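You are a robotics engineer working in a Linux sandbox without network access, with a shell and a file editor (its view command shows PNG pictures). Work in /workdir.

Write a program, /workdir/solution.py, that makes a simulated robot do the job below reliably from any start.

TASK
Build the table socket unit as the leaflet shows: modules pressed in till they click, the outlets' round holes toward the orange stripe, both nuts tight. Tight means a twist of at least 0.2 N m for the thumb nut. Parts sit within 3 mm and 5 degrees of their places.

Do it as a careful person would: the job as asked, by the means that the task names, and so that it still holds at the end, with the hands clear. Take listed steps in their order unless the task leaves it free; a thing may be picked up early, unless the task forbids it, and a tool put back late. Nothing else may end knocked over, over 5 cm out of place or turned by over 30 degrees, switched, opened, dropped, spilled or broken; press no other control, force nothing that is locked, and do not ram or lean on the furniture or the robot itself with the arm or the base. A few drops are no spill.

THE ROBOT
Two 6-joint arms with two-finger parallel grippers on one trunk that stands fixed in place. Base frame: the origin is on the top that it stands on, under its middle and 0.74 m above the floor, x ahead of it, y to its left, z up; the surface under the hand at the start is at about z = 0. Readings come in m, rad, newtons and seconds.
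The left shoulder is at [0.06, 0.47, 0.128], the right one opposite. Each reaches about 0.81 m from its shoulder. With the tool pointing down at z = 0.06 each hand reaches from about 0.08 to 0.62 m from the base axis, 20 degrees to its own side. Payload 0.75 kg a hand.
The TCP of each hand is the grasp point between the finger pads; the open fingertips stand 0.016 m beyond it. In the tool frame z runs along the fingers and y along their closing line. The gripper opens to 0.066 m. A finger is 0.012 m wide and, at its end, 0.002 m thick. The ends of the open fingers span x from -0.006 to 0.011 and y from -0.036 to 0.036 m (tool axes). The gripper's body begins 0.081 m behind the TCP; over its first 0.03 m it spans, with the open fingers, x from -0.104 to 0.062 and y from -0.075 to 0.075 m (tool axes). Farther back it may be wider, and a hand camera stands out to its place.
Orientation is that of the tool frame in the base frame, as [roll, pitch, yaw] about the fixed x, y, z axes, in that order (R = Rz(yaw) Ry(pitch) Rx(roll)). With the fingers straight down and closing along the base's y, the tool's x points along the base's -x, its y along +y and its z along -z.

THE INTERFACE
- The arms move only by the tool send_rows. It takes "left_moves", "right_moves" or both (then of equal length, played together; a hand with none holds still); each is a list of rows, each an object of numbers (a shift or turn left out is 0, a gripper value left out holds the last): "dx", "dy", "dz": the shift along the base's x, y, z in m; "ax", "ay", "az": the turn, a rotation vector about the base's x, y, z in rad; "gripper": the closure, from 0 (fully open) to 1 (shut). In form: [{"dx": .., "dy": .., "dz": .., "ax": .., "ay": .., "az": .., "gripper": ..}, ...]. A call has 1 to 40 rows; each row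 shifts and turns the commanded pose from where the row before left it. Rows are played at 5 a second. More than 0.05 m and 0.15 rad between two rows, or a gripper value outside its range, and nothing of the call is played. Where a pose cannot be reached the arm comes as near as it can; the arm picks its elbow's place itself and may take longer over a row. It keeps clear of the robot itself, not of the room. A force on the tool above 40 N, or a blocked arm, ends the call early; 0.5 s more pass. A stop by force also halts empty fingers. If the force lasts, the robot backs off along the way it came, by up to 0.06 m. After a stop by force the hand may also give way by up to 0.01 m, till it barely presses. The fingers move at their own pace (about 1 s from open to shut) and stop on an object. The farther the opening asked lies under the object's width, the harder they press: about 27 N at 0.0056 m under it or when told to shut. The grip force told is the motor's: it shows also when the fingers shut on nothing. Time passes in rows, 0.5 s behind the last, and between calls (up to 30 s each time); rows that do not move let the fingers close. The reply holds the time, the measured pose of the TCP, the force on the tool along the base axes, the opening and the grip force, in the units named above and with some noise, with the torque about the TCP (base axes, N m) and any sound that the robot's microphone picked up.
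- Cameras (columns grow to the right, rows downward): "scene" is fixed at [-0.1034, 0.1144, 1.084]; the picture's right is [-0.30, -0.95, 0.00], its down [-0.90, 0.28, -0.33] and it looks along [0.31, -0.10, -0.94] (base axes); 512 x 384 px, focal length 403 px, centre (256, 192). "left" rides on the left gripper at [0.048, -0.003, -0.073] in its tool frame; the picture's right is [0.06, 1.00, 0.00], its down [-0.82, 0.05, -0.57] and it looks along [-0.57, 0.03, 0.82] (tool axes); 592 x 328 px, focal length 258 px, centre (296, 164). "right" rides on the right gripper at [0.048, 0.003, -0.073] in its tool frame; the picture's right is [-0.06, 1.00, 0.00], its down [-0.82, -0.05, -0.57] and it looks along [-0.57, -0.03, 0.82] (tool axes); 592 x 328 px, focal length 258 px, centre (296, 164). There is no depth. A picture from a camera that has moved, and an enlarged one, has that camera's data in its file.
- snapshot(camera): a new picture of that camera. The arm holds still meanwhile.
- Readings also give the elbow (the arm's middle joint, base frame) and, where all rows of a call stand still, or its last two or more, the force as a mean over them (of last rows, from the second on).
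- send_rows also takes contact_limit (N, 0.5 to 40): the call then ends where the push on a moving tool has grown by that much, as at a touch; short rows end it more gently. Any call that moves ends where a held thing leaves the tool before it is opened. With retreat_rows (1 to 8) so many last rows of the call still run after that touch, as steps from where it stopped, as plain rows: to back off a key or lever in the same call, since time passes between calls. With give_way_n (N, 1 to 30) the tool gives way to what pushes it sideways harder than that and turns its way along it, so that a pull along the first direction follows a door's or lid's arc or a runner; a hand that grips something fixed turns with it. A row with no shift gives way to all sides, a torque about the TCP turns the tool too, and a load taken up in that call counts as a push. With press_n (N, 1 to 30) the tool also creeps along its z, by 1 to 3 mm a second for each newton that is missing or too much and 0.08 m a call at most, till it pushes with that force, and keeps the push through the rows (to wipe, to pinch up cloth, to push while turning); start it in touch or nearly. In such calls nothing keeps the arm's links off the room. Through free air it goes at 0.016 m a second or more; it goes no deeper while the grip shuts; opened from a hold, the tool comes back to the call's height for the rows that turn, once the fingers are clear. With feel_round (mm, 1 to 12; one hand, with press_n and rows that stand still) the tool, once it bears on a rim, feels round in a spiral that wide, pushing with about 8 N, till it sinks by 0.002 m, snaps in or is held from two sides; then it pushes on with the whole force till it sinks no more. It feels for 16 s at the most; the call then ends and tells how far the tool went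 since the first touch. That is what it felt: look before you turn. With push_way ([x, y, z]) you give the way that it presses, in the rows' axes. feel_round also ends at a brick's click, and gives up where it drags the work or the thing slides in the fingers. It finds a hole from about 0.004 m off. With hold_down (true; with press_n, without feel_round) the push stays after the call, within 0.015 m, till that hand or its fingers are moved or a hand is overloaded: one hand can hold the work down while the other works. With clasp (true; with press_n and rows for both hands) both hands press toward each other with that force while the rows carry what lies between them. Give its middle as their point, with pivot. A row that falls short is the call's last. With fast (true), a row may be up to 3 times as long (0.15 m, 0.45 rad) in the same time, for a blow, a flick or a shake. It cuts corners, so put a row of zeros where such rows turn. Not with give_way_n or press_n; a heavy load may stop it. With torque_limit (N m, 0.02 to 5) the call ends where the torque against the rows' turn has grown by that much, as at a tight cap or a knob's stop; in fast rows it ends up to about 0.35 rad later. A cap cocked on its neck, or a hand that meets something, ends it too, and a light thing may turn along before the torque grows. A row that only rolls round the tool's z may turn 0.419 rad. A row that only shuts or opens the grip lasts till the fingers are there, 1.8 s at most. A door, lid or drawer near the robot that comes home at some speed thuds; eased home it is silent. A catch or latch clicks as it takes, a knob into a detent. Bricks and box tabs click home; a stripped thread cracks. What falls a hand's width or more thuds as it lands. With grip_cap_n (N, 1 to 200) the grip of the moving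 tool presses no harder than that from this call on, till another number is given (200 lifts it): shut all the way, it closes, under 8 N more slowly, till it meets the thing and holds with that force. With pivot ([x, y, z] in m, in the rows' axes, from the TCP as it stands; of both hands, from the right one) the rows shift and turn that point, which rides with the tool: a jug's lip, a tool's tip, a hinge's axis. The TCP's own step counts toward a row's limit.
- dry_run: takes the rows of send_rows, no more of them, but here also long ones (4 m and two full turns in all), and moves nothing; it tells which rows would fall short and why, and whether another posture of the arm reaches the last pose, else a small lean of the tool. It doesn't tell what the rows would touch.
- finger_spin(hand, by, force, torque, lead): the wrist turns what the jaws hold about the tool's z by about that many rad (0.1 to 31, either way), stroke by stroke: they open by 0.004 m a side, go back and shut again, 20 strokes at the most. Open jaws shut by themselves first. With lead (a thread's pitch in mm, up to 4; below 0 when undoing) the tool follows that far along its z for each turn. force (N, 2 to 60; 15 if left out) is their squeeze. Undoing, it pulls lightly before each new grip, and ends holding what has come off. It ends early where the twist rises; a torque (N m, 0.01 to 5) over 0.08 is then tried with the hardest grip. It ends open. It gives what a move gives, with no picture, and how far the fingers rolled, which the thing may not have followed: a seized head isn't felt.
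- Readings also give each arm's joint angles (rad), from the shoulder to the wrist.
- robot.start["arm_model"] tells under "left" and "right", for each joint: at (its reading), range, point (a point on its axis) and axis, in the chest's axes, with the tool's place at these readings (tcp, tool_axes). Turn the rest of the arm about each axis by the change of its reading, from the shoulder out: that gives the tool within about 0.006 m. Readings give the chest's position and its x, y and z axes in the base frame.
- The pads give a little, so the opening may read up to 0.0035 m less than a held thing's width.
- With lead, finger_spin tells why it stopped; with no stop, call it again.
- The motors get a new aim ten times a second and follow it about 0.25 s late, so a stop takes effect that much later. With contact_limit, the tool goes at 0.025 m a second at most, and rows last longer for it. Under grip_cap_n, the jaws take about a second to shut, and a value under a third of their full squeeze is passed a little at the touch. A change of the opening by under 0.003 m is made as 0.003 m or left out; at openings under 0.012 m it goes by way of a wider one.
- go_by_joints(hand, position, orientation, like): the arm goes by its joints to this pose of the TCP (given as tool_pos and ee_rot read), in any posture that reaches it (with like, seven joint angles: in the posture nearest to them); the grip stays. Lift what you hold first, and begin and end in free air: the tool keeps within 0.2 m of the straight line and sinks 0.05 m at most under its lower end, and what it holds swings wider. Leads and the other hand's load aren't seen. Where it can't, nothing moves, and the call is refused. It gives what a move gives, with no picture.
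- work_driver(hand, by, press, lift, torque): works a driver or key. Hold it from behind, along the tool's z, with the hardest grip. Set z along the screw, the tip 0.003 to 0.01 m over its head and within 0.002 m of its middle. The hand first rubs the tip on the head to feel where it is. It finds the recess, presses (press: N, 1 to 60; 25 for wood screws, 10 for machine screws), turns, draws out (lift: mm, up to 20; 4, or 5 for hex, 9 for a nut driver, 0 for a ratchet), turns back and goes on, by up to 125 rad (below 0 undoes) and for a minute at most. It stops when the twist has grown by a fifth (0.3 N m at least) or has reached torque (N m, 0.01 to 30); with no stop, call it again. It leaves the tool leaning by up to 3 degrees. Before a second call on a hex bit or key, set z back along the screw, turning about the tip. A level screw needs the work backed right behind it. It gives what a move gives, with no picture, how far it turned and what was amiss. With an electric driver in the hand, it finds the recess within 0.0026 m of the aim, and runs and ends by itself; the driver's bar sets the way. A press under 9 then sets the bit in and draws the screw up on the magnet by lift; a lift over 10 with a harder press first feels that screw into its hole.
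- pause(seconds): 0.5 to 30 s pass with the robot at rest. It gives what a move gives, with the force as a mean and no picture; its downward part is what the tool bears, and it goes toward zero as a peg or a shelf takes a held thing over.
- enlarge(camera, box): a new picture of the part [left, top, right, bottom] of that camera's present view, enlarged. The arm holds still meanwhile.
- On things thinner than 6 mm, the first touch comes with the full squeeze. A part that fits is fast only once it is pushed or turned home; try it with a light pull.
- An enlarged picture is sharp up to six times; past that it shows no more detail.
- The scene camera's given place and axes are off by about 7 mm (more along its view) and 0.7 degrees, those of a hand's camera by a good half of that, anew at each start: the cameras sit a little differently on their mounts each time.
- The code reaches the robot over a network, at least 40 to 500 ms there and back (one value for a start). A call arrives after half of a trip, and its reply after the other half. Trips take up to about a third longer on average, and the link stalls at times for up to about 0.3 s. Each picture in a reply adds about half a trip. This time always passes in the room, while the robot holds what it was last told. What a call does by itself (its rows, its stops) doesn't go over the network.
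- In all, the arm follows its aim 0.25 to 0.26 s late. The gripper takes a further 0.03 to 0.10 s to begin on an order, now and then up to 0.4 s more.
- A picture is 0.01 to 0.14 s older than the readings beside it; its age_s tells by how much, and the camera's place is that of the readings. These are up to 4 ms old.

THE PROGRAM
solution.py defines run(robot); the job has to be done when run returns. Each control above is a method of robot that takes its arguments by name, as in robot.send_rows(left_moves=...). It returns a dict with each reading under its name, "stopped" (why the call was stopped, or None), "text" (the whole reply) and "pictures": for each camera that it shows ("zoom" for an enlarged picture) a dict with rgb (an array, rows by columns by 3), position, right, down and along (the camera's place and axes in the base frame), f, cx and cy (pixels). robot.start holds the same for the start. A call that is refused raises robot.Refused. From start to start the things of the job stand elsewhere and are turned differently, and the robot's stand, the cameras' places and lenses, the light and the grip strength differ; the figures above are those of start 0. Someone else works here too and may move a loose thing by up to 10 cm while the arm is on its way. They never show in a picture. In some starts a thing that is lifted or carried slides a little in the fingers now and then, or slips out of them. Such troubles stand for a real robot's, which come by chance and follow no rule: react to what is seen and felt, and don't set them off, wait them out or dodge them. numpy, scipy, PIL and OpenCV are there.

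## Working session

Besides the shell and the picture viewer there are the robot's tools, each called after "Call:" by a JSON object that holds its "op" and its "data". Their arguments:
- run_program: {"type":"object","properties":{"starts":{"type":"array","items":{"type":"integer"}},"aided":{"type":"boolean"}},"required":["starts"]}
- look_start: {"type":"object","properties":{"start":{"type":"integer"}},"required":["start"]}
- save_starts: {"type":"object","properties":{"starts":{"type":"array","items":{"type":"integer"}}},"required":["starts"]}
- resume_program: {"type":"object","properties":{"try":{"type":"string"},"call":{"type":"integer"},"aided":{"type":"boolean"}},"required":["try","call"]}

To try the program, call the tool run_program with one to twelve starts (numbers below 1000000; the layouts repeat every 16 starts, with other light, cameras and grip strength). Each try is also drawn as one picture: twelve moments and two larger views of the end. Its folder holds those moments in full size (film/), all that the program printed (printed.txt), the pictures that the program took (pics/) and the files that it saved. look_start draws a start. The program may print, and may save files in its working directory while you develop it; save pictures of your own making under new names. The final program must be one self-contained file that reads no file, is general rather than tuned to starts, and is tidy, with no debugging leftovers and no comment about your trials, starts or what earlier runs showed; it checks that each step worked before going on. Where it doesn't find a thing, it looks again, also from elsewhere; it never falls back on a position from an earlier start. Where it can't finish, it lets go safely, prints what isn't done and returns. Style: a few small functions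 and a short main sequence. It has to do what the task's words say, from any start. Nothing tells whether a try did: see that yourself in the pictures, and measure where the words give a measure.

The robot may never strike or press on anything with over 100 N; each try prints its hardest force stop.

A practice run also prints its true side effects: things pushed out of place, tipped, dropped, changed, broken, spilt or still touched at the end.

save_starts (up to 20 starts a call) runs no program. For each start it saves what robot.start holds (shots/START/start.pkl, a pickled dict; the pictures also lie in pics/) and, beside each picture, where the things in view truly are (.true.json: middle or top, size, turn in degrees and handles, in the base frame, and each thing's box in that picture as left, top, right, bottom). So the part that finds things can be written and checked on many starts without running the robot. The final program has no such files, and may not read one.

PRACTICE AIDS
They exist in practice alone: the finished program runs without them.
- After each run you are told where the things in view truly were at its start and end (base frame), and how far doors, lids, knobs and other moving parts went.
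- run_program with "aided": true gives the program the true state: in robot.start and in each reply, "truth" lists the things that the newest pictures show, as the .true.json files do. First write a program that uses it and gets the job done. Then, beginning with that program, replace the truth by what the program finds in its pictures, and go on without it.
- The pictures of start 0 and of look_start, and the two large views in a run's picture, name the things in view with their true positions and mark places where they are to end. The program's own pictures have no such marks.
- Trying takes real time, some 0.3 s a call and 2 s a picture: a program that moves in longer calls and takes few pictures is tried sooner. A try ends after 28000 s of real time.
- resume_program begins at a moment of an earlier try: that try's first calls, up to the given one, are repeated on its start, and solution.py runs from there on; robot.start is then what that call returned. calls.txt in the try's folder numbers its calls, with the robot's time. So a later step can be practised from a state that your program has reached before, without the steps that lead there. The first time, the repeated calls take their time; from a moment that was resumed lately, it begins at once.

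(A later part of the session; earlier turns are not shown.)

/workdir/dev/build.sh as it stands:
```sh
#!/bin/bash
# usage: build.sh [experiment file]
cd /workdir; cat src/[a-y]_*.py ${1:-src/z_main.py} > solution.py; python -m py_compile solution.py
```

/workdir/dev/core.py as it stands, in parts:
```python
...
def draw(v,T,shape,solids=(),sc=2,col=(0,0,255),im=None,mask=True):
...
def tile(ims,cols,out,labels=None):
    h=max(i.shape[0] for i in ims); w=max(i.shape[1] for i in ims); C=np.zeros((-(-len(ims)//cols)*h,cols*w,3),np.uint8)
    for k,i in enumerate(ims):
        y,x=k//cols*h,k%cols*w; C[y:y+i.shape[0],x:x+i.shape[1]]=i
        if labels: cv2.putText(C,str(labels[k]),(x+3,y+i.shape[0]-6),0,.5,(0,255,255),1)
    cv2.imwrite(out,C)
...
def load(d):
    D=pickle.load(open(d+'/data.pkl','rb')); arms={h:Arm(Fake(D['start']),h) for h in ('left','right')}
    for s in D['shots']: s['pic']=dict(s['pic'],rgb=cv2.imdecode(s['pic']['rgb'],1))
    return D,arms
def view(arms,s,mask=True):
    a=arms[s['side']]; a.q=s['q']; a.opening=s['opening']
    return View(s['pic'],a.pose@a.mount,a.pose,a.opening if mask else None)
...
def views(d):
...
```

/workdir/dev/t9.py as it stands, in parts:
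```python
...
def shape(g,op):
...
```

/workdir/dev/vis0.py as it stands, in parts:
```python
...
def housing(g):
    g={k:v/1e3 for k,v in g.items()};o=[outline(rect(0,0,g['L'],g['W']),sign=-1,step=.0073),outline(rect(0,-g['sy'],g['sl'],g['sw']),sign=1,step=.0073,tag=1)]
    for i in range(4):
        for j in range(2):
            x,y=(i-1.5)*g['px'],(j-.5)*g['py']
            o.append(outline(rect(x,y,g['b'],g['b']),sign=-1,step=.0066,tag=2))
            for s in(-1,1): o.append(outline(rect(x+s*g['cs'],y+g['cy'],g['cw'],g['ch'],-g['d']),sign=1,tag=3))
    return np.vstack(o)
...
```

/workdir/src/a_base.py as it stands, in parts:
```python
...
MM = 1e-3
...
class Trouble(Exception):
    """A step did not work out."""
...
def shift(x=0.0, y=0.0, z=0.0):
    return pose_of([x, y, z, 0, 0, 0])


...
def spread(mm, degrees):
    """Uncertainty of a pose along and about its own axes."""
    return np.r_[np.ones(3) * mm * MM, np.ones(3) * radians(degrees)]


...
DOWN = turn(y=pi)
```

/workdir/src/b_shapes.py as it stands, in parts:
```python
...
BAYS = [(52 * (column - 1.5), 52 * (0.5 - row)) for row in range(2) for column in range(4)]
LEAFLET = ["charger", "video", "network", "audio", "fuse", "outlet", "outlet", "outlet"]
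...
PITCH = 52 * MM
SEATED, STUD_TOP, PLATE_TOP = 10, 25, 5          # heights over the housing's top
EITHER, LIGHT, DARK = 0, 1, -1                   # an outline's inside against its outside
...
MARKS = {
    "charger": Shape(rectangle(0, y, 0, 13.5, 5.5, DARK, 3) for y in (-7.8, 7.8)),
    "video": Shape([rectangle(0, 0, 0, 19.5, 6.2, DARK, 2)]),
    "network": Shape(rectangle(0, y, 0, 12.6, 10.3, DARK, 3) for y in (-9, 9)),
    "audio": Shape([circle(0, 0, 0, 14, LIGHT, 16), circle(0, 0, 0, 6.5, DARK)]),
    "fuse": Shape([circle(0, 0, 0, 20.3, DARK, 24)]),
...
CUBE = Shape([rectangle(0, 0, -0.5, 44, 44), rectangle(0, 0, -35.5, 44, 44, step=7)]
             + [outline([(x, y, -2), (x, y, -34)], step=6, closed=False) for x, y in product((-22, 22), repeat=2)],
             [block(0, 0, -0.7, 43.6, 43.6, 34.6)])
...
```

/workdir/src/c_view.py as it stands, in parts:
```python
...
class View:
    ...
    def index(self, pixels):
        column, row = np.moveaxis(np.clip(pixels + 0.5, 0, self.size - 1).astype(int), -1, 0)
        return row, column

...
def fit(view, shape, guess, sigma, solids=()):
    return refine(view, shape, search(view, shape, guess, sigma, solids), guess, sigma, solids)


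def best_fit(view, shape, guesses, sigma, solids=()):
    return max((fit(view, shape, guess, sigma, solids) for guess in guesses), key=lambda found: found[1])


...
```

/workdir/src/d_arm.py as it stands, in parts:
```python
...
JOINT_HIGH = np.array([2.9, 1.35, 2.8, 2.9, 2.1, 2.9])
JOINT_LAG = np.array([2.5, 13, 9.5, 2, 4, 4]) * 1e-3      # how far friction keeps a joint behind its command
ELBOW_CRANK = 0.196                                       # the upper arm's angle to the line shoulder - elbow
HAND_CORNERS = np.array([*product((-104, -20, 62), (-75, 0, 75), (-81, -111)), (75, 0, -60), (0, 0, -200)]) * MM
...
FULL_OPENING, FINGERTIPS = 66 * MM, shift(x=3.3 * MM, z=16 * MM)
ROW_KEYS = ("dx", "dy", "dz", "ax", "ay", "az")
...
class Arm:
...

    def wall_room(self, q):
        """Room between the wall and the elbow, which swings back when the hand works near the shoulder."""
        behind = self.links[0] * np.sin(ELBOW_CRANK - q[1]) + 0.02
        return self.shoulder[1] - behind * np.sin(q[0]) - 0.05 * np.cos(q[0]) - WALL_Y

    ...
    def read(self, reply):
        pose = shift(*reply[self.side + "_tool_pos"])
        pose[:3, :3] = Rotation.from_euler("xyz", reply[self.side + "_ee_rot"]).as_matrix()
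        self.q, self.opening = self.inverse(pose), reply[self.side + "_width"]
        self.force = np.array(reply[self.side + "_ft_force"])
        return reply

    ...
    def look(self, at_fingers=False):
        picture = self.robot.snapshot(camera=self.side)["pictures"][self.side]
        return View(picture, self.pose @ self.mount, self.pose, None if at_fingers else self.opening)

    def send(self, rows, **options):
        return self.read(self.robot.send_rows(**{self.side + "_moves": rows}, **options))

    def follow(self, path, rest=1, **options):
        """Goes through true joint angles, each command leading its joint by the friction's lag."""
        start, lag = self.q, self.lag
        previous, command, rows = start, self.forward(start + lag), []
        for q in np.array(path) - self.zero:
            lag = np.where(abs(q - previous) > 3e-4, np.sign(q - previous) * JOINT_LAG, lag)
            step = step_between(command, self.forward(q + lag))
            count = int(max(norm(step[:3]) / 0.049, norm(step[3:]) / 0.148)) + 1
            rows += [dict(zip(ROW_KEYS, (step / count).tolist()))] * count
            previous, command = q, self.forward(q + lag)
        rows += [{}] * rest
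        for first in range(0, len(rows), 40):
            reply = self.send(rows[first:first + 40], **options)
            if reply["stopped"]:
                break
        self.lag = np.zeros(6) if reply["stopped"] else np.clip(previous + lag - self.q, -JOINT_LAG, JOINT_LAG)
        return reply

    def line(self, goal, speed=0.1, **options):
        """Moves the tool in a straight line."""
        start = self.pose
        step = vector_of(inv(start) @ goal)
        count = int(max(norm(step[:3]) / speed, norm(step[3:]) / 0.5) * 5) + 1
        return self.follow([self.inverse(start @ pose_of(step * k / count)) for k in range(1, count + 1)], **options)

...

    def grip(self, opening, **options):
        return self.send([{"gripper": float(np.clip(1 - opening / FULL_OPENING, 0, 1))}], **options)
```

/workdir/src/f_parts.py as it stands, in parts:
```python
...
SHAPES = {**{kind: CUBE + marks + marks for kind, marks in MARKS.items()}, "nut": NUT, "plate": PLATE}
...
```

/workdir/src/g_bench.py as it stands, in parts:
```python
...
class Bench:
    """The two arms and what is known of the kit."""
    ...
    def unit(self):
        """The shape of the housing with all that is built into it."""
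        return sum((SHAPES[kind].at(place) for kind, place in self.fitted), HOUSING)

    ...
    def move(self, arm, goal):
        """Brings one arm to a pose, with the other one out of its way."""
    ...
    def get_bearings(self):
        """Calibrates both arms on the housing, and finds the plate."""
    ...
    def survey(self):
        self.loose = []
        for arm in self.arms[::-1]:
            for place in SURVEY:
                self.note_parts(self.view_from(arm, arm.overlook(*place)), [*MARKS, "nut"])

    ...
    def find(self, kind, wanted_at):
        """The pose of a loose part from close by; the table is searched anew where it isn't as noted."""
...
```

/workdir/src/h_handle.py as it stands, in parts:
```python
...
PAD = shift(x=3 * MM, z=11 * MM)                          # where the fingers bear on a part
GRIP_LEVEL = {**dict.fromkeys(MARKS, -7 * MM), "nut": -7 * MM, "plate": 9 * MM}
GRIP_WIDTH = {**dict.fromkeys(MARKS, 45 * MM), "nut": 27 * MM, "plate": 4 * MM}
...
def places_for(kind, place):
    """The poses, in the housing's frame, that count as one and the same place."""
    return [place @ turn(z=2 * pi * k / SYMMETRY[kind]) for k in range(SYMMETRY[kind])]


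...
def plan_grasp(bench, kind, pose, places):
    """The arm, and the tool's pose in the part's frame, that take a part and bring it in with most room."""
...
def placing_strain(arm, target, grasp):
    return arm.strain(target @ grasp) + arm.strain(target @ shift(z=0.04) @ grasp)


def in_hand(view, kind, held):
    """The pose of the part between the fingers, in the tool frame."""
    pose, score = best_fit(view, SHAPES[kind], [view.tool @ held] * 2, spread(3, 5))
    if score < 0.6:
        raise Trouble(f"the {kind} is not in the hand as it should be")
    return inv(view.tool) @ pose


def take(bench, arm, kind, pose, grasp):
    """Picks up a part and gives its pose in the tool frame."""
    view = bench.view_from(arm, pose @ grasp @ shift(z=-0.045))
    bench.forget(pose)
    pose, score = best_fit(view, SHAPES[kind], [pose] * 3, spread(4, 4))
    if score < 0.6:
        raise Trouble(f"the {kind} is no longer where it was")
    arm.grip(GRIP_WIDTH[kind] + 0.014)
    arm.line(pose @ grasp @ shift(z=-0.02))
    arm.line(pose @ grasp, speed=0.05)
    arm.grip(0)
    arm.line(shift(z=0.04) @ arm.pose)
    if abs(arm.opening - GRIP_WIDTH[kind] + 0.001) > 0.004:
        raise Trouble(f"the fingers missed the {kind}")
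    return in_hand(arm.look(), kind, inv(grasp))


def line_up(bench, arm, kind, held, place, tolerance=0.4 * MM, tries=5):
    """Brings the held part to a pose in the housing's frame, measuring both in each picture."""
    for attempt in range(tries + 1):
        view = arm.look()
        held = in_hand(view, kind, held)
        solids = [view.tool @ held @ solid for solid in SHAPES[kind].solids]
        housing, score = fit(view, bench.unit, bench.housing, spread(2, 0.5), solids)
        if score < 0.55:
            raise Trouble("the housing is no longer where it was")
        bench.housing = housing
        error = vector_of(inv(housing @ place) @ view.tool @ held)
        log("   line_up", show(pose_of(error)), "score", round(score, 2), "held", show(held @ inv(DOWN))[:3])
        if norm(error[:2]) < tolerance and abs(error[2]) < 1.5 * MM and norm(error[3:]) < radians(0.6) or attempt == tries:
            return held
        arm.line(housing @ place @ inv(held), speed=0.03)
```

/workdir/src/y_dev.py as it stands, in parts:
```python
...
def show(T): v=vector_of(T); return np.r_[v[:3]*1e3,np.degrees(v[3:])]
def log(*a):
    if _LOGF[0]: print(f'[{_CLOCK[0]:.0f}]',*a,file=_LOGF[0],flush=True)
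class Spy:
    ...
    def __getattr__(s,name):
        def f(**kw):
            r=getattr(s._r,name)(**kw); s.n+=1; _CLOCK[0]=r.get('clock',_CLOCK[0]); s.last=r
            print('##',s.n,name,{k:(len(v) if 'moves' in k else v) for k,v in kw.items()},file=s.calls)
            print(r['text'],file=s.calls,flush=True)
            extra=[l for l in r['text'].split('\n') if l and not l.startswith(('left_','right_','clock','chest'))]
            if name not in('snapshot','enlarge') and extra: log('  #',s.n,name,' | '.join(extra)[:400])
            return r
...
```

```bash
cd /workdir
python - <<'EOF'
import re
p='/workdir/src/d_arm.py'; s=open(p).read()
s=s.replace('''JOINT_LAG = np.array([2.5, 13, 9.5, 2, 4, 4]) * 1e-3      # how far friction keeps a joint behind its command
''','')
s=s.replace('''    def wall_room(self, q):''','''    def slack(self, q):
        """How far friction keeps each joint behind its command; at the shoulder it grows with the reach."""
        reach = self.links[0] * np.sin(q[1]) + self.links[1] * np.sin(q[1] + q[2])
        return np.array([1.6, 26 * reach, 5.5, 1.8, 1.5, 1.5]) * 1e-3

    def wall_room(self, q):''')
s=s.replace("np.sign(q - previous) * JOINT_LAG, lag)","np.sign(q - previous) * self.slack(q), lag)")
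s=s.replace('''        self.lag = np.zeros(6) if reply["stopped"] else np.clip(previous + lag - self.q, -JOINT_LAG, JOINT_LAG)
''','''        self.lag = lag * (not reply["stopped"])
''')
s=s.replace('''    def grip(self, opening''','''    def press(self, way, force, rows=5, **options):
        """Pushes along a way with a force."""
        reply = self.send([{}] * rows, press_n=force, push_way=way.tolist(), **options)
        self.lag = np.zeros(6)
        return reply

    def grip(self, opening''')
open(p,'w').write(s)
p='/workdir/src/y_dev.py'; s=open(p).read()
s=s.replace("l.startswith(('left_','right_','clock','chest'))","l.startswith(('left_','right_','clock','chest','left joints','right joints'))")
open(p,'w').write(s)
EOF
cat > dev/e_ins.py <<'EOF'
def run(robot):
    robot=Spy(robot); bench=Bench(robot)
    bench.get_bearings(); bench.survey()
    log('housing',show(bench.housing),[np.degrees(a.zero) for a in bench.arms])
    for idx in (1,2,3,0):
        kind=LEAFLET[idx]; place=shift(*np.r_[BAYS[idx],SEATED]*MM); places=places_for(kind,place)
        pose=bench.find(kind,bench.housing[:3,3])
        cost,arm,grasp=plan_grasp(bench,kind,pose,places); log('=====',kind,'plan',cost,arm.side,show(inv(DOWN)@grasp))
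        held=take(bench,arm,kind,pose,grasp); log('held',show(held@grasp),arm.opening)
        place=min(places,key=lambda p:placing_strain(arm,bench.housing@p,inv(held)))
        bench.move(arm,bench.housing@place@shift(z=.05)@inv(held))
        def rep(tag): log(tag,show(inv(bench.housing@place)@arm.pose@held),arm.force)
        def see(tag):
            nonlocal held
            v=arm.look(); held=in_hand(v,kind,held)
            H,s=fit(v,bench.unit,bench.housing,spread(1,.3),[v.tool@held@CUBE.solids[0]]); log('   H',show(inv(bench.housing)@H),round(s,2),'held',show(held@grasp)); bench.housing=H; rep(tag)
        see('above')
        for z in (.040,.031,.022):
            arm.line(bench.housing@place@shift(z=z)@inv(held),speed=.03); rep(f'line {z}')
            if z==.04: see('again')
        way=-bench.housing[:3,2]
        if (inv(bench.housing@place)@arm.pose@held)[2,3]>.0235:
            arm.press(way,8,2,feel_round=4); rep('felt')
        for f in (5,8,12):
            r=arm.press(way,f); rep(f'press {f}')
        see('in')
        if (inv(bench.housing@place)@arm.pose@held)[2,3]>.02: log('NOT IN'); return
        arm.send([{}]*3); rep('rest')
        arm.grip(.049); rep('open'); arm.line(shift(z=.025)@arm.pose); v=arm.look()
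        def where(tag):
            T,s=best_fit(v,SHAPES[kind],[bench.housing@place@shift(z=z) for z in (0,.005,.012)],spread([1,1,3],2),[bench.housing@x for x in bench.unit.solids]); log(tag,show(inv(bench.housing@place)@T),s); return T
        T=where('released')
        arm.grip(0)
        tip=T@inv(held); tip[:3,3]=0; tip=shift(*T[:3,3])@tip@inv(FINGERTIPS)
        arm.line(shift(z=.003)@tip,speed=.04)
        for f in (5,10,15,20,25,30):
            r=arm.press(way,f); log('tip press',f,show(inv(bench.housing@place)@arm.pose@FINGERTIPS)[:3],arm.force)
        arm.line(shift(z=.04)@tip); log('up',show(inv(shift(z=.04)@tip)@arm.pose)); arm.grip(FULL_OPENING); v=arm.look()
        T=where('pressed')
        bench.fitted.append((kind,inv(bench.housing)@T))
EOF
dev/build.sh dev/e_ins.py
```

```text
(no output)
```

Call:
{"op": "run_program", "data": {"starts": [1,2], "aided": true}}

```text
start 1: the program crashed; ended at 171 s after 89 calls; force stops 0; side effects: none; picture: runs/015_start1/film.png
truly, at the start (base frame, m): socket housing middle [0.262, 0.022, 0.038], turned -90.0 degrees; face plate middle [0.423, 0.022, 0.03], turned -90.0 degrees; fuse module middle [0.22, -0.251, 0.027], turned -9.0 degrees; outlet module middle [0.252, 0.215, 0.027], turned 115.0 degrees; outlet module middle [0.325, -0.188, 0.027], turned -98.0 degrees; outlet module middle [0.432, 0.32, 0.027], turned 67.0 degrees; charger module middle [0.449, -0.305, 0.027], turned 69.0 degrees; video module middle [0.278, 0.401, 0.025], turned -75.0 degrees; network module middle [0.325, 0.232, 0.027], turned -104.0 degrees; audio module middle [0.332, -0.298, 0.027], turned 113.0 degrees; thumb nut middle [0.345, 0.367, 0.018], turned 105.0 degrees; thumb nut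 middle [0.468, -0.201, 0.018], turned 53.0 degrees; socket kit board middle [0.34, 0.022, 0.009], turned -90.0 degrees; socket unit leaflet middle [0.616, 0.045, 0.133], turned -89.0 degrees
truly, at the end (base frame, m): socket housing middle [0.262, 0.022, 0.038], turned -90.0 degrees; face plate middle [0.423, 0.022, 0.03], turned -90.0 degrees; fuse module middle [0.22, -0.251, 0.027], turned -9.0 degrees; outlet module middle [0.252, 0.215, 0.027], turned 115.0 degrees; outlet module middle [0.325, -0.188, 0.027], turned -98.0 degrees; outlet module middle [0.432, 0.32, 0.027], turned 67.0 degrees; charger module middle [0.449, -0.305, 0.027], turned 69.0 degrees; video module middle [0.288, 0.047, 0.041], turned 90.0 degrees; network module middle [0.347, 0.057, 0.044], turned 90.0 degrees; audio module middle [0.332, -0.298, 0.027], turned 113.0 degrees; thumb nut middle [0.345, 0.367, 0.018], turned 105.0 degrees; socket kit board middle [0.34, 0.022, 0.009], turned -90.0 degrees; socket unit leaflet middle [0.616, 0.045, 0.133], turned -89.0 degrees
Traceback (most recent call last):
  File "solution.py", line 777, in run
    bench.move(arm,bench.housing@place@shift(z=.05)@inv(held))
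    ~~~~~~~~~~^^^^^^^^^^^^^^^^^^^^^^^^^^^^^^^^^^^^^^^^^^^^^^^^
  File "solution.py", line 568, in move
    raise Trouble("an arm was stopped on its way")
<run_path>.Trouble: an arm was stopped on its way

start 2: the program ran to its end; ended at 220 s after 97 calls; force stops 0; side effects: power network is still touched; picture: runs/015_start2/film.png
truly, at the start (base frame, m): socket housing middle [0.26, 0.02, 0.038], turned -89.0 degrees; face plate middle [0.421, 0.024, 0.03], turned -89.0 degrees; fuse module middle [0.202, -0.345, 0.027], turned 174.0 degrees; outlet module middle [0.233, 0.23, 0.027], turned -5.0 degrees; outlet module middle [0.365, -0.161, 0.027], turned 153.0 degrees; outlet module middle [0.469, 0.297, 0.027], turned 126.0 degrees; charger module middle [0.177, -0.193, 0.023], turned 97.0 degrees; video module middle [0.206, 0.345, 0.027], turned -124.0 degrees; network module middle [0.351, 0.236, 0.027], turned 110.0 degrees; audio module middle [0.342, -0.344, 0.027], turned 102.0 degrees; thumb nut middle [0.4, 0.38, 0.018], turned 42.0 degrees; thumb nut middle [0.457, -0.275, 0.018], turned -3.0 degrees; socket kit board middle [0.338, 0.022, 0.009], turned -89.0 degrees; socket unit leaflet middle [0.623, 0.0, 0.133], turned -90.0 degrees
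truly, at the end (base frame, m): socket housing middle [0.255, 0.026, 0.038], turned -88.0 degrees; face plate middle [0.421, 0.024, 0.03], turned -89.0 degrees; fuse module middle [0.203, -0.346, 0.027], turned 174.0 degrees; outlet module middle [0.233, 0.229, 0.027], turned -5.0 degrees; outlet module middle [0.365, -0.162, 0.027], turned 153.0 degrees; outlet module middle [0.469, 0.297, 0.027], turned 126.0 degrees; charger module middle [0.177, -0.193, 0.023], turned 96.0 degrees; video module middle [0.28, 0.054, 0.046], turned 92.0 degrees; network module middle [0.282, -0.005, 0.067], turned -89.0 degrees; audio module middle [0.343, -0.344, 0.027], turned 102.0 degrees; thumb nut middle [0.4, 0.379, 0.018], turned 42.0 degrees; thumb nut middle [0.457, -0.276, 0.018], turned -3.0 degrees; socket kit board middle [0.338, 0.022, 0.009], turned -89.0 degrees; socket unit leaflet middle [0.623, 0.0, 0.133], turned -90.0 degrees
```

```bash
cd /workdir; cat runs/015_start1/log.txt | cut -c1-220
```

```text
[91] housing [260.29  22.34  46.34  -0.16  -0.12 -90.2 ] [array([-0.61,  0.22,  0.35,  1.87, -0.01,  2.87]), array([ 0.21,  0.  , -0.22,  0.3 ,  0.55, -4.32])]
[95] ===== video plan 0.0 left [-3.  0. -4.  0.  0.  0.]
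[107] held [-2.88 -0.05  0.51  0.57  2.18  0.48] 0.044
[118]    H [-0.43 -0.3  -0.12  0.07  0.14  0.01] 0.88 held [-2.74 -0.16  1.93 -0.22  3.37 -0.07]
[118] above [-1.77  2.19 46.02 -0.71  2.66  0.35] [-0.1 -0.6  0.3]
[119] line 0.04 [ 0.    0.22 36.59 -0.21  0.17 -0.19] [ 2.8 -4.8  0. ]
[119]    H [ 0.23  0.07 -0.07 -0.1  -0.09 -0.01] 0.83 held [-2.79 -0.15  1.91  0.23  3.02  0.03]
[119] again [-0.09  0.05 36.75 -0.55 -0.1  -0.29] [ 2.8 -4.8  0. ]
[121] line 0.031 [-1.21  1.16 31.31 -0.03 -0.09  0.11] [ 1.  -1.2  1.1]
[122] line 0.022 [-0.54  0.4  23.72  0.08 -0.26  0.07] [ 1.  -0.3  0.6]
[125]   # 59 send_rows the left tool went since the first touch: [0.0, 0.0, -0.0063] | stopped in row 2 (left hand): it sank and bears again, or is held from two sides; the commanded pose is now the measured one
[125] felt [-0.22 -0.62  9.26  0.3  -0.44  0.  ] [ 1.1 -0.3  4.1]
[126] press 5 [-0.21 -0.63  9.15  0.31 -0.55 -0.  ] [0.1 0.8 6.7]
[128] press 8 [-0.2  -0.65  9.04  0.25 -0.67 -0.01] [-1.2  1.9  5.2]
[130] press 12 [-0.19 -0.56  7.84  0.37 -0.78 -0.07] [-3.   6.2 13.9]
[130]    H [-0.02 -0.32 -0.06 -0.07  0.07 -0.13] 0.81 held [-2.32 -0.16  1.46 -2.29  5.37 -0.89]
[130] in [-0.91 -0.23  8.44  2.92  1.5   1.08] [-3.   6.2 13.9]
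[131] rest [-0.8  -0.23  8.44  2.93  1.44  1.08] [-3.2  4.5 11.9]
[132] open [0.34 0.54 5.93 3.17 0.99 1.25] [-0.3 -1.1  0.1]
[134] released [-0.94 -0.28  8.83  0.96 -0.06  0.22] 0.6697247706422018
[138] tip press 5 [-1.23 -0.88  9.58] [0.7 0.7 7.8]
[140] tip press 10 [-0.68 -0.47  9.35] [-0.7  1.6 10.9]
[141] tip press 15 [0.68 0.14 6.22] [-0.8  1.4 10. ]
[143]   # 73 send_rows heard: snap
[143] tip press 20 [ 0.16 -0.3   1.92] [-5.1  9.2 23.5]
[144] tip press 25 [ 0.27 -0.2   1.81] [-6.4 11.6 26.8]
[146] tip press 30 [ 0.54 -0.12  1.79] [-6.3 14.  31.7]
[147] up [ 1.88 -1.18 19.57  0.58  0.96  0.48]
[149] pressed [-1.05  0.75  2.44  0.39 -1.17  0.13] 0.8130841121495327
[152] ===== network plan 0.0 left [-3.  0. -4.  0.  0.  0.]
[165] held [ 1.69  0.02 -0.81  0.87  0.29  0.8 ] 0.0439
[170]   # 89 send_rows stopped in row 21 (left hand): the held thing left the tool; the commanded pose is now the measured one
```

```bash
cd /workdir; cat runs/015_start2/log.txt | cut -c1-220; grep -B1 -A22 "^## 89" runs/015_start1/replies.txt | grep -v right_
```

```text
[102] housing [267.15  20.51  47.57   0.27  -0.07 -88.19] [array([ 0.15, -0.37, -0.07, -0.09, -1.5 , -4.15]), array([ 0.33,  0.33, -0.36, -0.68, -2.32, -1.1 ])]
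[107] ===== video plan 0.0 left [-3.  0. -4.  0.  0.  0.]
[121] held [-0.93 -0.07  0.45 -0.64  0.1  -0.24] 0.0439
[128]    H [0.1  0.01 0.65 0.07 0.09 0.01] 0.87 held [-0.73  0.02 -0.34 -0.43  0.5   0.14]
[128] above [-1.32  1.61 42.63 -1.84  1.55 -0.08] [-0.3 -0.4  0.5]
[130] line 0.04 [ 0.21  0.61 38.16 -0.22  0.33 -0.01] [ 3.  -4.6 -0.6]
[130]    H [-0.05 -0.27 -0.47 -0.06  0.04 -0.03] 0.87 held [-0.73  0.01 -0.31 -0.4   0.47  0.3 ]
[130] again [ 0.21  0.8  38.61 -0.2   0.26 -0.14] [ 3.  -4.6 -0.6]
[132] line 0.031 [-0.1   0.82 32.64  0.17 -0.11 -0.03] [ 1.9 -4.3  0.1]
[134] line 0.022 [-0.21  0.1  21.71 -0.17  0.03  0.15] [ 1.4 -0.8  0.5]
[136] press 5 [-0.1   0.41 13.93  0.04 -0.27  0.15] [0.7 0.2 4. ]
[137] press 8 [-0.35  0.42  9.63  0.16 -0.28  0.15] [-0.6  1.6  9. ]
[139] press 12 [-0.22  0.42  7.74  0.15 -0.45  0.15] [-1.1  3.1 14.4]
[139]    H [-0.06  0.35 -0.04  0.01 -0.07  0.04] 0.82 held [-0.65 -0.17 -0.48 -1.01  0.79 -0.3 ]
[139] in [-0.22 -0.07  7.99  0.74 -0.07  0.73] [-1.1  3.1 14.4]
[142] rest [-0.12  0.03  7.89  0.74 -0.07  0.73] [-1.2  3.1 14.2]
[143] open [-0.28  0.31  3.98  0.86  0.21  1.01] [0.8 2.7 8.7]
[145] released [-0.22 -0.99  7.74  1.7   0.12  0.89] 0.8857142857142857
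[150] tip press 5 [-3.7  -1.02  5.07] [-0.1  2.8  6.7]
[152] tip press 10 [-3.51 -0.96  4.99] [-1.8  6.  11.5]
[154] tip press 15 [-2.79 -0.63  4.91] [-4.3  9.2 15.7]
[156] tip press 20 [-2.33 -0.56  4.15] [-5.6 11.2 19.5]
[158]   # 72 send_rows heard: snap
[158] tip press 25 [-1.27  0.23 -4.43] [-4.8 10.2 19.5]
[160] tip press 30 [-0.59  0.48 -6.9 ] [-6.9 15.5 29.2]
[161] up [ 2.77 -4.67 33.51  1.08  2.27 -0.58]
[163] pressed [-8.36 -4.07  6.55 -1.7  -3.52  0.8 ] 0.8141592920353983
[167] ===== network plan 0.0 left [-3.  0. -4.  0.  0.  0.]
[182] held [-1.69 -0.21  1.87 -1.02  1.43 -0.86] 0.0439
[190]    H [ 0.03 -3.63  1.93  0.06  0.91  0.45] 0.36 held [-1.25  0.    1.2  -0.24  1.28 -0.35]
[190] above [-0.9   4.02 42.85 -2.53  2.06 -0.88] [-0.1 -0.8  0.6]
[193] line 0.04 [ 0.29  0.94 40.19  0.4   0.11 -0.4 ] [ 3.3 -6.3  0. ]
[193]    H [ 0.73 -0.88 -1.93  0.11  0.44 -0.26] 0.33 held [-1.18 -0.1   1.05 -0.43  1.11 -0.29]
[193] again [-1.03  1.96 42.39  0.48 -0.49 -0.19] [ 3.3 -6.3  0. ]
[195] line 0.031 [-1.14  0.57 31.86  0.   -0.29  0.44] [ 0.3 -0.8  1. ]
[196] line 0.022 [-0.57  0.66 27.69  0.13 -0.52 -0.07] [-1.1  1.8  9. ]
[214]   # 93 send_rows the left tool went since the first touch: [-0.0012, -0.001, -0.0007]
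[214] felt [ 0.56 -0.7  26.97  0.27 -1.    0.74] [ 0.6 -5.8 10.2]
[215] press 5 [-1.18 -0.31 27.18  0.25 -0.59 -0.3 ] [ 0.1 -3.2  4.2]
[217] press 8 [-1.27 -0.31 27.08  0.25 -0.59 -0.3 ] [ 0.8 -5.9  8.4]
[219] press 12 [-1.45 -0.29 26.99  0.34 -0.83 -0.3 ] [ 0.4 -3.2 12.4]
[219]    H [-0.81  0.44  0.29 -0.65  0.59  0.29] 0.4 held [-0.99  0.1   0.96  0.09 -0.23 -0.16]
[219] in [-0.98 -1.11 27.27  0.47 -2.76 -0.75] [ 0.4 -3.2 12.4]
[219] NOT IN
taken
## 89 send_rows {'left_moves': 27}
clock: 170.5
left_tool_pos: [0.3091, 0.0258, 0.125]
left_ee_rot: [-3.09, -0.025, 2.116]
left_ft_force: [0.5, -2.2, 0.8]
left_wrist_torque: [0.06, 0.05, -0.02]
left_width: 0.0
left_gripper_force: 18.5
left_joint angles: [1.038, 0.583, 0.0, 1.059, 0.052, 1.524, 0.01]
left_elbow: [0.1691, 0.2849, 0.3462]
left joints allow a turn about the tool's z of: [2.967, -2.967]
chest position: [0.0001, 0.0, 0.1279]
chest axes: [[1.0, 0.0, 0.0], [0.0, 1.0, 0.0], [0.0, 0.0, 1.0]]
stopped in row 21 (left hand): the held thing left the tool; the commanded pose is now the measured one
```

```bash
cd /workdir; cat > dev/t13.py <<'EOF'
exec(open('/workdir/dev/core.py').read())
V=views(sys.argv[1]); print(list(V))
ns=[int(a) for a in sys.argv[2:]] 
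if ns: tile([draw(V[n],None,None,sc=1,mask=False) for n in ns],2,'/tmp/a.png',ns)
EOF
python dev/t13.py runs/015_start2; ls runs/015_start2/film; sed -n 60,78p runs/015_start2/calls.txt
```

```text
[3, 6, 8, 10, 12, 14, 16, 19, 21, 23, 25, 27, 29, 31, 33, 35, 37, 39, 41, 43, 45, 51, 53, 55, 61, 65, 76, 78, 80, 86, 88, 90, 97]
00_0s.png
01_14s.png
02_43s.png
03_60s.png
04_74s.png
05_84s.png
06_107s.png
07_120s.png
08_136s.png
09_152s.png
10_191s.png
11_220s.png
60 139.3 s send_rows
61 139.6 s snapshot
62 141.6 s send_rows
63 143.2 s send_rows
64 144.7 s send_rows
65 145.0 s snapshot
66 147.3 s send_rows
67 148.6 s send_rows
68 150.4 s send_rows
69 152.3 s send_rows
70 154.2 s send_rows
71 156.0 s send_rows
72 157.9 s send_rows
73 159.8 s send_rows
74 161.4 s send_rows
75 162.7 s send_rows
76 163.0 s snapshot
77 166.6 s send_rows
78 167.0 s snapshot
```

```bash
cd /workdir; python dev/t13.py runs/015_start2 55 65 76 88 >/dev/null
```

```text
(no output)
```

View /tmp/a.png

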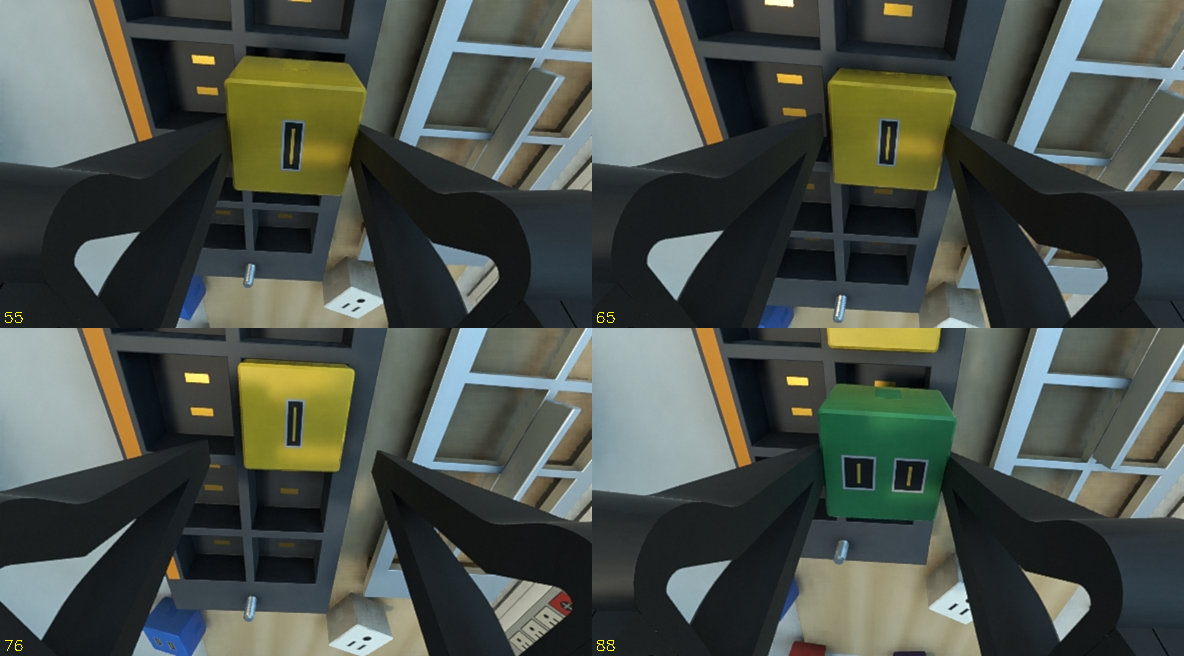

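```bash
cd /workdir; python - <<'EOF'
import cv2,numpy as np,json,glob
ims=[cv2.imread(f'runs/015_start2/film/{n}.png') for n in ('07_120s','08_136s','09_152s','10_191s')]
print(ims[0].shape)
h,w=ims[0].shape[:2]
cv2.imwrite('/tmp/a.png',np.vstack([np.hstack(ims[:2]),np.hstack(ims[2:])]))
for f in glob.glob('shots/2/pics/*scene*.true.json'):
    for t in json.load(open(f)):
        if 'board' in str(t) or 'housing' in str(t) or 'plate' in str(t): print(t)
EOF
```

```text
(400, 640, 3)
```

View /tmp/a.png

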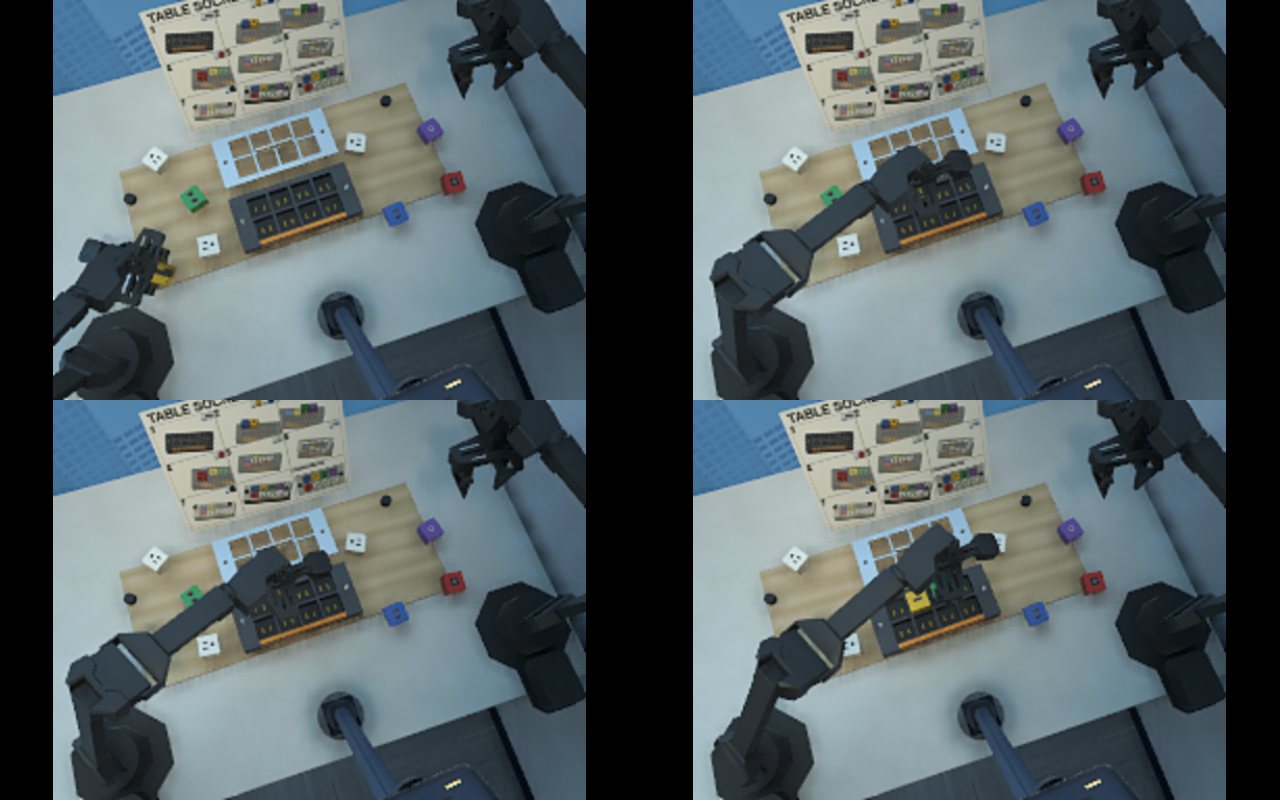

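```bash
cd /workdir; awk '/^## (6[0-9]|7[0-5]) /{p=1} /^## 76/{p=0} p' runs/015_start2/replies.txt | grep -E "^##|left_tool|left_ee|left_ft|left_wr|left_width|heard|left_joint a" | paste -s -d' ' | sed 's/## /\n/g' | sed 's/left_//g; s/send_rows//; s/.push_way.*\]}/}/' | cut -c1-260; python - <<'EOF'
import cv2
im=cv2.imread('/workdir/runs/015_start2/film.png'); cv2.imwrite('/tmp/a.png',im[600:])
EOF
```

```text
60  {'moves': 5, 'press_n': 12, } tool_pos: [0.2887, 0.0499, 0.066] ee_rot: [-3.126, -0.018, 1.534] ft_force: [-1.1, 3.1, 14.4] wrist_torque: [0.2, 0.06, -0.01] width: 0.0439 joint angles: [1.07, 0.51, 0.0, 1.382, 0.003, 1.272, -0.538] 
61 snapshot {'camera': 'left'} 
62  {'moves': 3} tool_pos: [0.2888, 0.0498, 0.0659] ee_rot: [-3.126, -0.018, 1.534] ft_force: [-1.2, 3.1, 14.2] wrist_torque: [0.17, 0.06, -0.01] width: 0.0439 joint angles: [1.07, 0.51, 0.0, 1.384, 0.003, 1.272, -0.538] 
63  {'moves': 1} tool_pos: [0.2891, 0.05, 0.062] ee_rot: [-3.128, -0.023, 1.539] ft_force: [0.8, 2.7, 8.7] wrist_torque: [0.07, -0.22, 0.04] width: 0.049 joint angles: [1.072, 0.517, 0.0, 1.386, 0.0, 1.265, -0.532] 
64  {'moves': 3} tool_pos: [0.2863, 0.0527, 0.074] ee_rot: [-3.112, -0.042, 1.533] ft_force: [-0.4, -0.2, -2.5] wrist_torque: [-0.05, -0.05, -0.03] width: 0.049 joint angles: [1.072, 0.508, 0.0, 1.358, 0.003, 1.326, -0.539] 
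65 snapshot {'camera': 'left'} 
66  {'moves': 1} tool_pos: [0.2879, 0.0525, 0.0754] ee_rot: [-3.115, -0.036, 1.532] ft_force: [2.4, -2.5, -0.7] wrist_torque: [0.17, 0.19, -0.07] width: 0.0439 joint angles: [1.07, 0.506, 0.0, 1.358, 0.003, 1.325, -0.541] 
67  {'moves': 2} tool_pos: [0.2874, 0.0523, 0.0756] ee_rot: [-3.133, -0.04, 1.529] ft_force: [3.3, -3.1, -0.4] wrist_torque: [0.14, 0.4, -0.16] width: 0.0439 joint angles: [1.077, 0.501, 0.0, 1.367, -0.012, 1.314, -0.532] 
68  {'moves': 5, 'press_n': 5, } tool_pos: [0.2874, 0.0525, 0.0756] ee_rot: [3.141, -0.024, 1.531] ft_force: [-0.1, 2.8, 6.7] wrist_torque: [0.22, 0.43, -0.16] width: 0.0439 joint angles: [1.077, 0.489, 0.0, 1.386, -0.014, 1.29, -0.531] 
69  {'moves': 5, 'press_n': 10, } tool_pos: [0.2874, 0.0524, 0.0755] ee_rot: [3.136, -0.019, 1.532] ft_force: [-1.8, 6.0, 11.5] wrist_torque: [0.26, 0.32, -0.13] width: 0.0439 joint angles: [1.079, 0.483, 0.0, 1.393, -0.014, 1.279, -0.529] 
70  {'moves': 5, 'press_n': 15, } tool_pos: [0.2877, 0.0518, 0.0754] ee_rot: [3.133, -0.012, 1.532] ft_force: [-4.3, 9.2, 15.7] wrist_torque: [0.36, 0.24, -0.12] width: 0.0439 joint angles: [1.079, 0.48, 0.0, 1.4, -0.016, 1.267, -0.527] 
71  {'moves': 5, 'press_n': 20, } tool_pos: [0.2877, 0.0515, 0.0746] ee_rot: [3.126, -0.003, 1.536] ft_force: [-5.6, 11.2, 19.5] wrist_torque: [0.33, 0.27, -0.04] width: 0.0439 joint angles: [1.079, 0.476, 0.0, 1.41, -0.016, 1.251, -0.522] 
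72  {'moves': 5, 'press_n': 25, } tool_pos: [0.2885, 0.0506, 0.066] ee_rot: [3.124, 0.0, 1.538] ft_force: [-4.8, 10.2, 19.5] wrist_torque: [0.2, 0.37, -0.03] width: 0.0439 joint angles: [1.079, 0.487, 0.0, 1.422, -0.017, 1.225, -0.52] heard: snap 
73  {'moves': 5, 'press_n': 30, } tool_pos: [0.2887, 0.0501, 0.0635] ee_rot: [3.119, 0.009, 1.538] ft_force: [-6.9, 15.5, 29.2] wrist_torque: [0.33, 0.35, -0.07] width: 0.0439 joint angles: [1.079, 0.485, 0.0, 1.436, -0.017, 1.203, -0.52] 
74  {'moves': 4} tool_pos: [0.2834, 0.0513, 0.0849] ee_rot: [-3.122, -0.061, 1.547] ft_force: [-2.3, 3.9, -15.5] wrist_torque: [0.01, -0.34, 0.11] width: 0.0439 joint angles: [1.086, 0.506, 0.0, 1.326, -0.014, 1.374, -0.506] 
75  {'moves': 1} tool_pos: [0.2847, 0.0476, 0.0911] ee_rot: [-3.124, -0.049, 1.53] ft_force: [-0.9, -0.1, -2.6] wrist_torque: [-0.05, 0.0, 0.0] width: 0.066 joint angles: [1.086, 0.504, 0.0, 1.306, -0.01, 1.382, -0.522]
```

View /tmp/a.png

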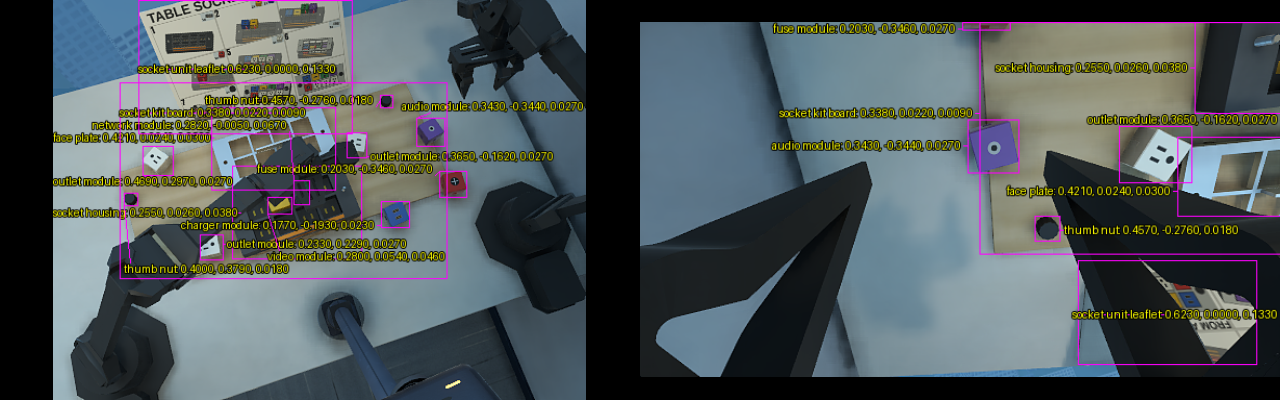

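```bash
cd /workdir
python - <<'EOF'
p='/workdir/src/d_arm.py'; s=open(p).read()
a=s.index('    def press('); b=s.index('    def grip(')
s=s[:a]+'''    def press(self, way, force, rows=2, **options):
        """Pushes along a way with a force and eases off again; gives what the robot reports."""
        reply = self.send([{}] * rows, press_n=force, push_way=way.tolist(), **options)
        if not reply["stopped"]:
            self.send([dict(zip(ROW_KEYS, (way * MM).tolist()))] * 8, contact_limit=0.5)
        self.lag = np.zeros(6)
        return reply["text"]

'''+s[b:]
open(p,'w').write(s)
p='/workdir/src/b_shapes.py'; s=open(p).read()
s=s.replace("SEATED, STUD_TOP, PLATE_TOP = 10, 25, 5 ","SEATED, STUD_TOP, PLATE_TOP = 12, 19, 5 ")
open(p,'w').write(s)
p='/workdir/src/h_handle.py'; s=open(p).read()
s=s.replace("dict.fromkeys(MARKS, -7 * MM)","dict.fromkeys(MARKS, -4.5 * MM)")
a=s.index('def in_hand('); b=s.index('def take(')
s=s[:a]+'''def in_hand(view, kind, held):
    """The pose of the part in the tool frame; between the fingers it can only slide and pivot."""
    sigma = np.kron(np.eye(2), abs(held[:3, :3].T)) @ spread([3, 0.4, 3], [0.7, 6, 0.7])
    pose, score = best_fit(view, SHAPES[kind], [view.tool @ held] * 2, sigma)
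    if score < 0.6:
        raise Trouble(f"the {kind} is not in the hand as it should be")
    return inv(view.tool) @ pose


'''+s[b:]
s=s[:s.index('def line_up(')]
open(p,'w').write(s)
EOF
cat > dev/e_ins.py <<'EOF'
def one(bench,idx):
        kind=LEAFLET[idx]; place=shift(*np.r_[BAYS[idx],SEATED]*MM); places=places_for(kind,place)
        pose=bench.find(kind,(bench.housing@place)[:3,3])
        cost,arm,grasp=plan_grasp(bench,kind,pose,places); log('=====',kind,'plan',round(cost,2),arm.side,show(inv(DOWN)@grasp))
        held=take(bench,arm,kind,pose,grasp); log('held',show(held@grasp),arm.opening)
        place=min(places,key=lambda p:placing_strain(arm,bench.housing@p,inv(held)))
        bench.move(arm,bench.housing@place@shift(z=.052)@inv(held))
        def rep(tag): log(tag,show(inv(bench.housing@place)@arm.pose@held),arm.force)
        def see(tag):
            nonlocal held
            v=arm.look(); held=in_hand(v,kind,held)
            H,s=fit(v,bench.unit,bench.housing,spread(2,1),[v.tool@held@CUBE.solids[0]]); log('   H',show(inv(bench.housing)@H),round(s,2),'held',show(held@grasp))
            if s>.5: bench.housing=H
            rep(tag)
        see('above')
        for z in (.038,.029,.020):
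            arm.line(bench.housing@place@shift(z=z)@inv(held),speed=.03)
            if z==.038: see('again')
            else: rep(f'line {z}')
        way=-bench.housing[:3,2]
        arm.press(way,9,feel_round=4); rep('felt')
        if (inv(bench.housing@place)@arm.pose@held)[2,3]>.018: see('NOT IN'); raise Trouble('not in')
        arm.press(way,30,10); rep('pressed')
        arm.grip(.0485); rep('open'); goal=bench.housing@place@shift(z=.04)@inv(held); arm.line(goal,speed=.05); log('up',show(inv(goal)@arm.pose)); v=arm.look()
        H,s=fit(v,bench.unit,bench.housing,spread(3,1.5),[bench.housing@place@CUBE.solids[0]]); log('   H',show(inv(bench.housing)@H),round(s,2))
        if s>.5: bench.housing=H
        T,s=best_fit(v,SHAPES[kind],[bench.housing@place@shift(z=z) for z in (0,.007)],spread([1,1,3],2),[bench.housing@x for x in bench.unit.solids]); log('seat',show(inv(bench.housing@place)@T),round(s,2))
        bench.fitted.append((kind,place))
def run(robot):
    robot=Spy(robot); bench=Bench(robot)
    bench.get_bearings(); bench.survey()
    log('housing',show(bench.housing),[np.degrees(a.zero) for a in bench.arms])
    try:
        for idx in range(8): one(bench,idx)
    except Trouble as e: log('TROUBLE',e); print('TROUBLE',e)
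    _pk.dump(dict(arms={a.side:(a.zero,a.mount,a.leaflet) for a in bench.arms},housing=bench.housing,plate=bench.plate,loose=bench.loose,fitted=bench.fitted),open('state.pkl','wb'))
EOF
dev/build.sh dev/e_ins.py
```

```text
(no output)
```

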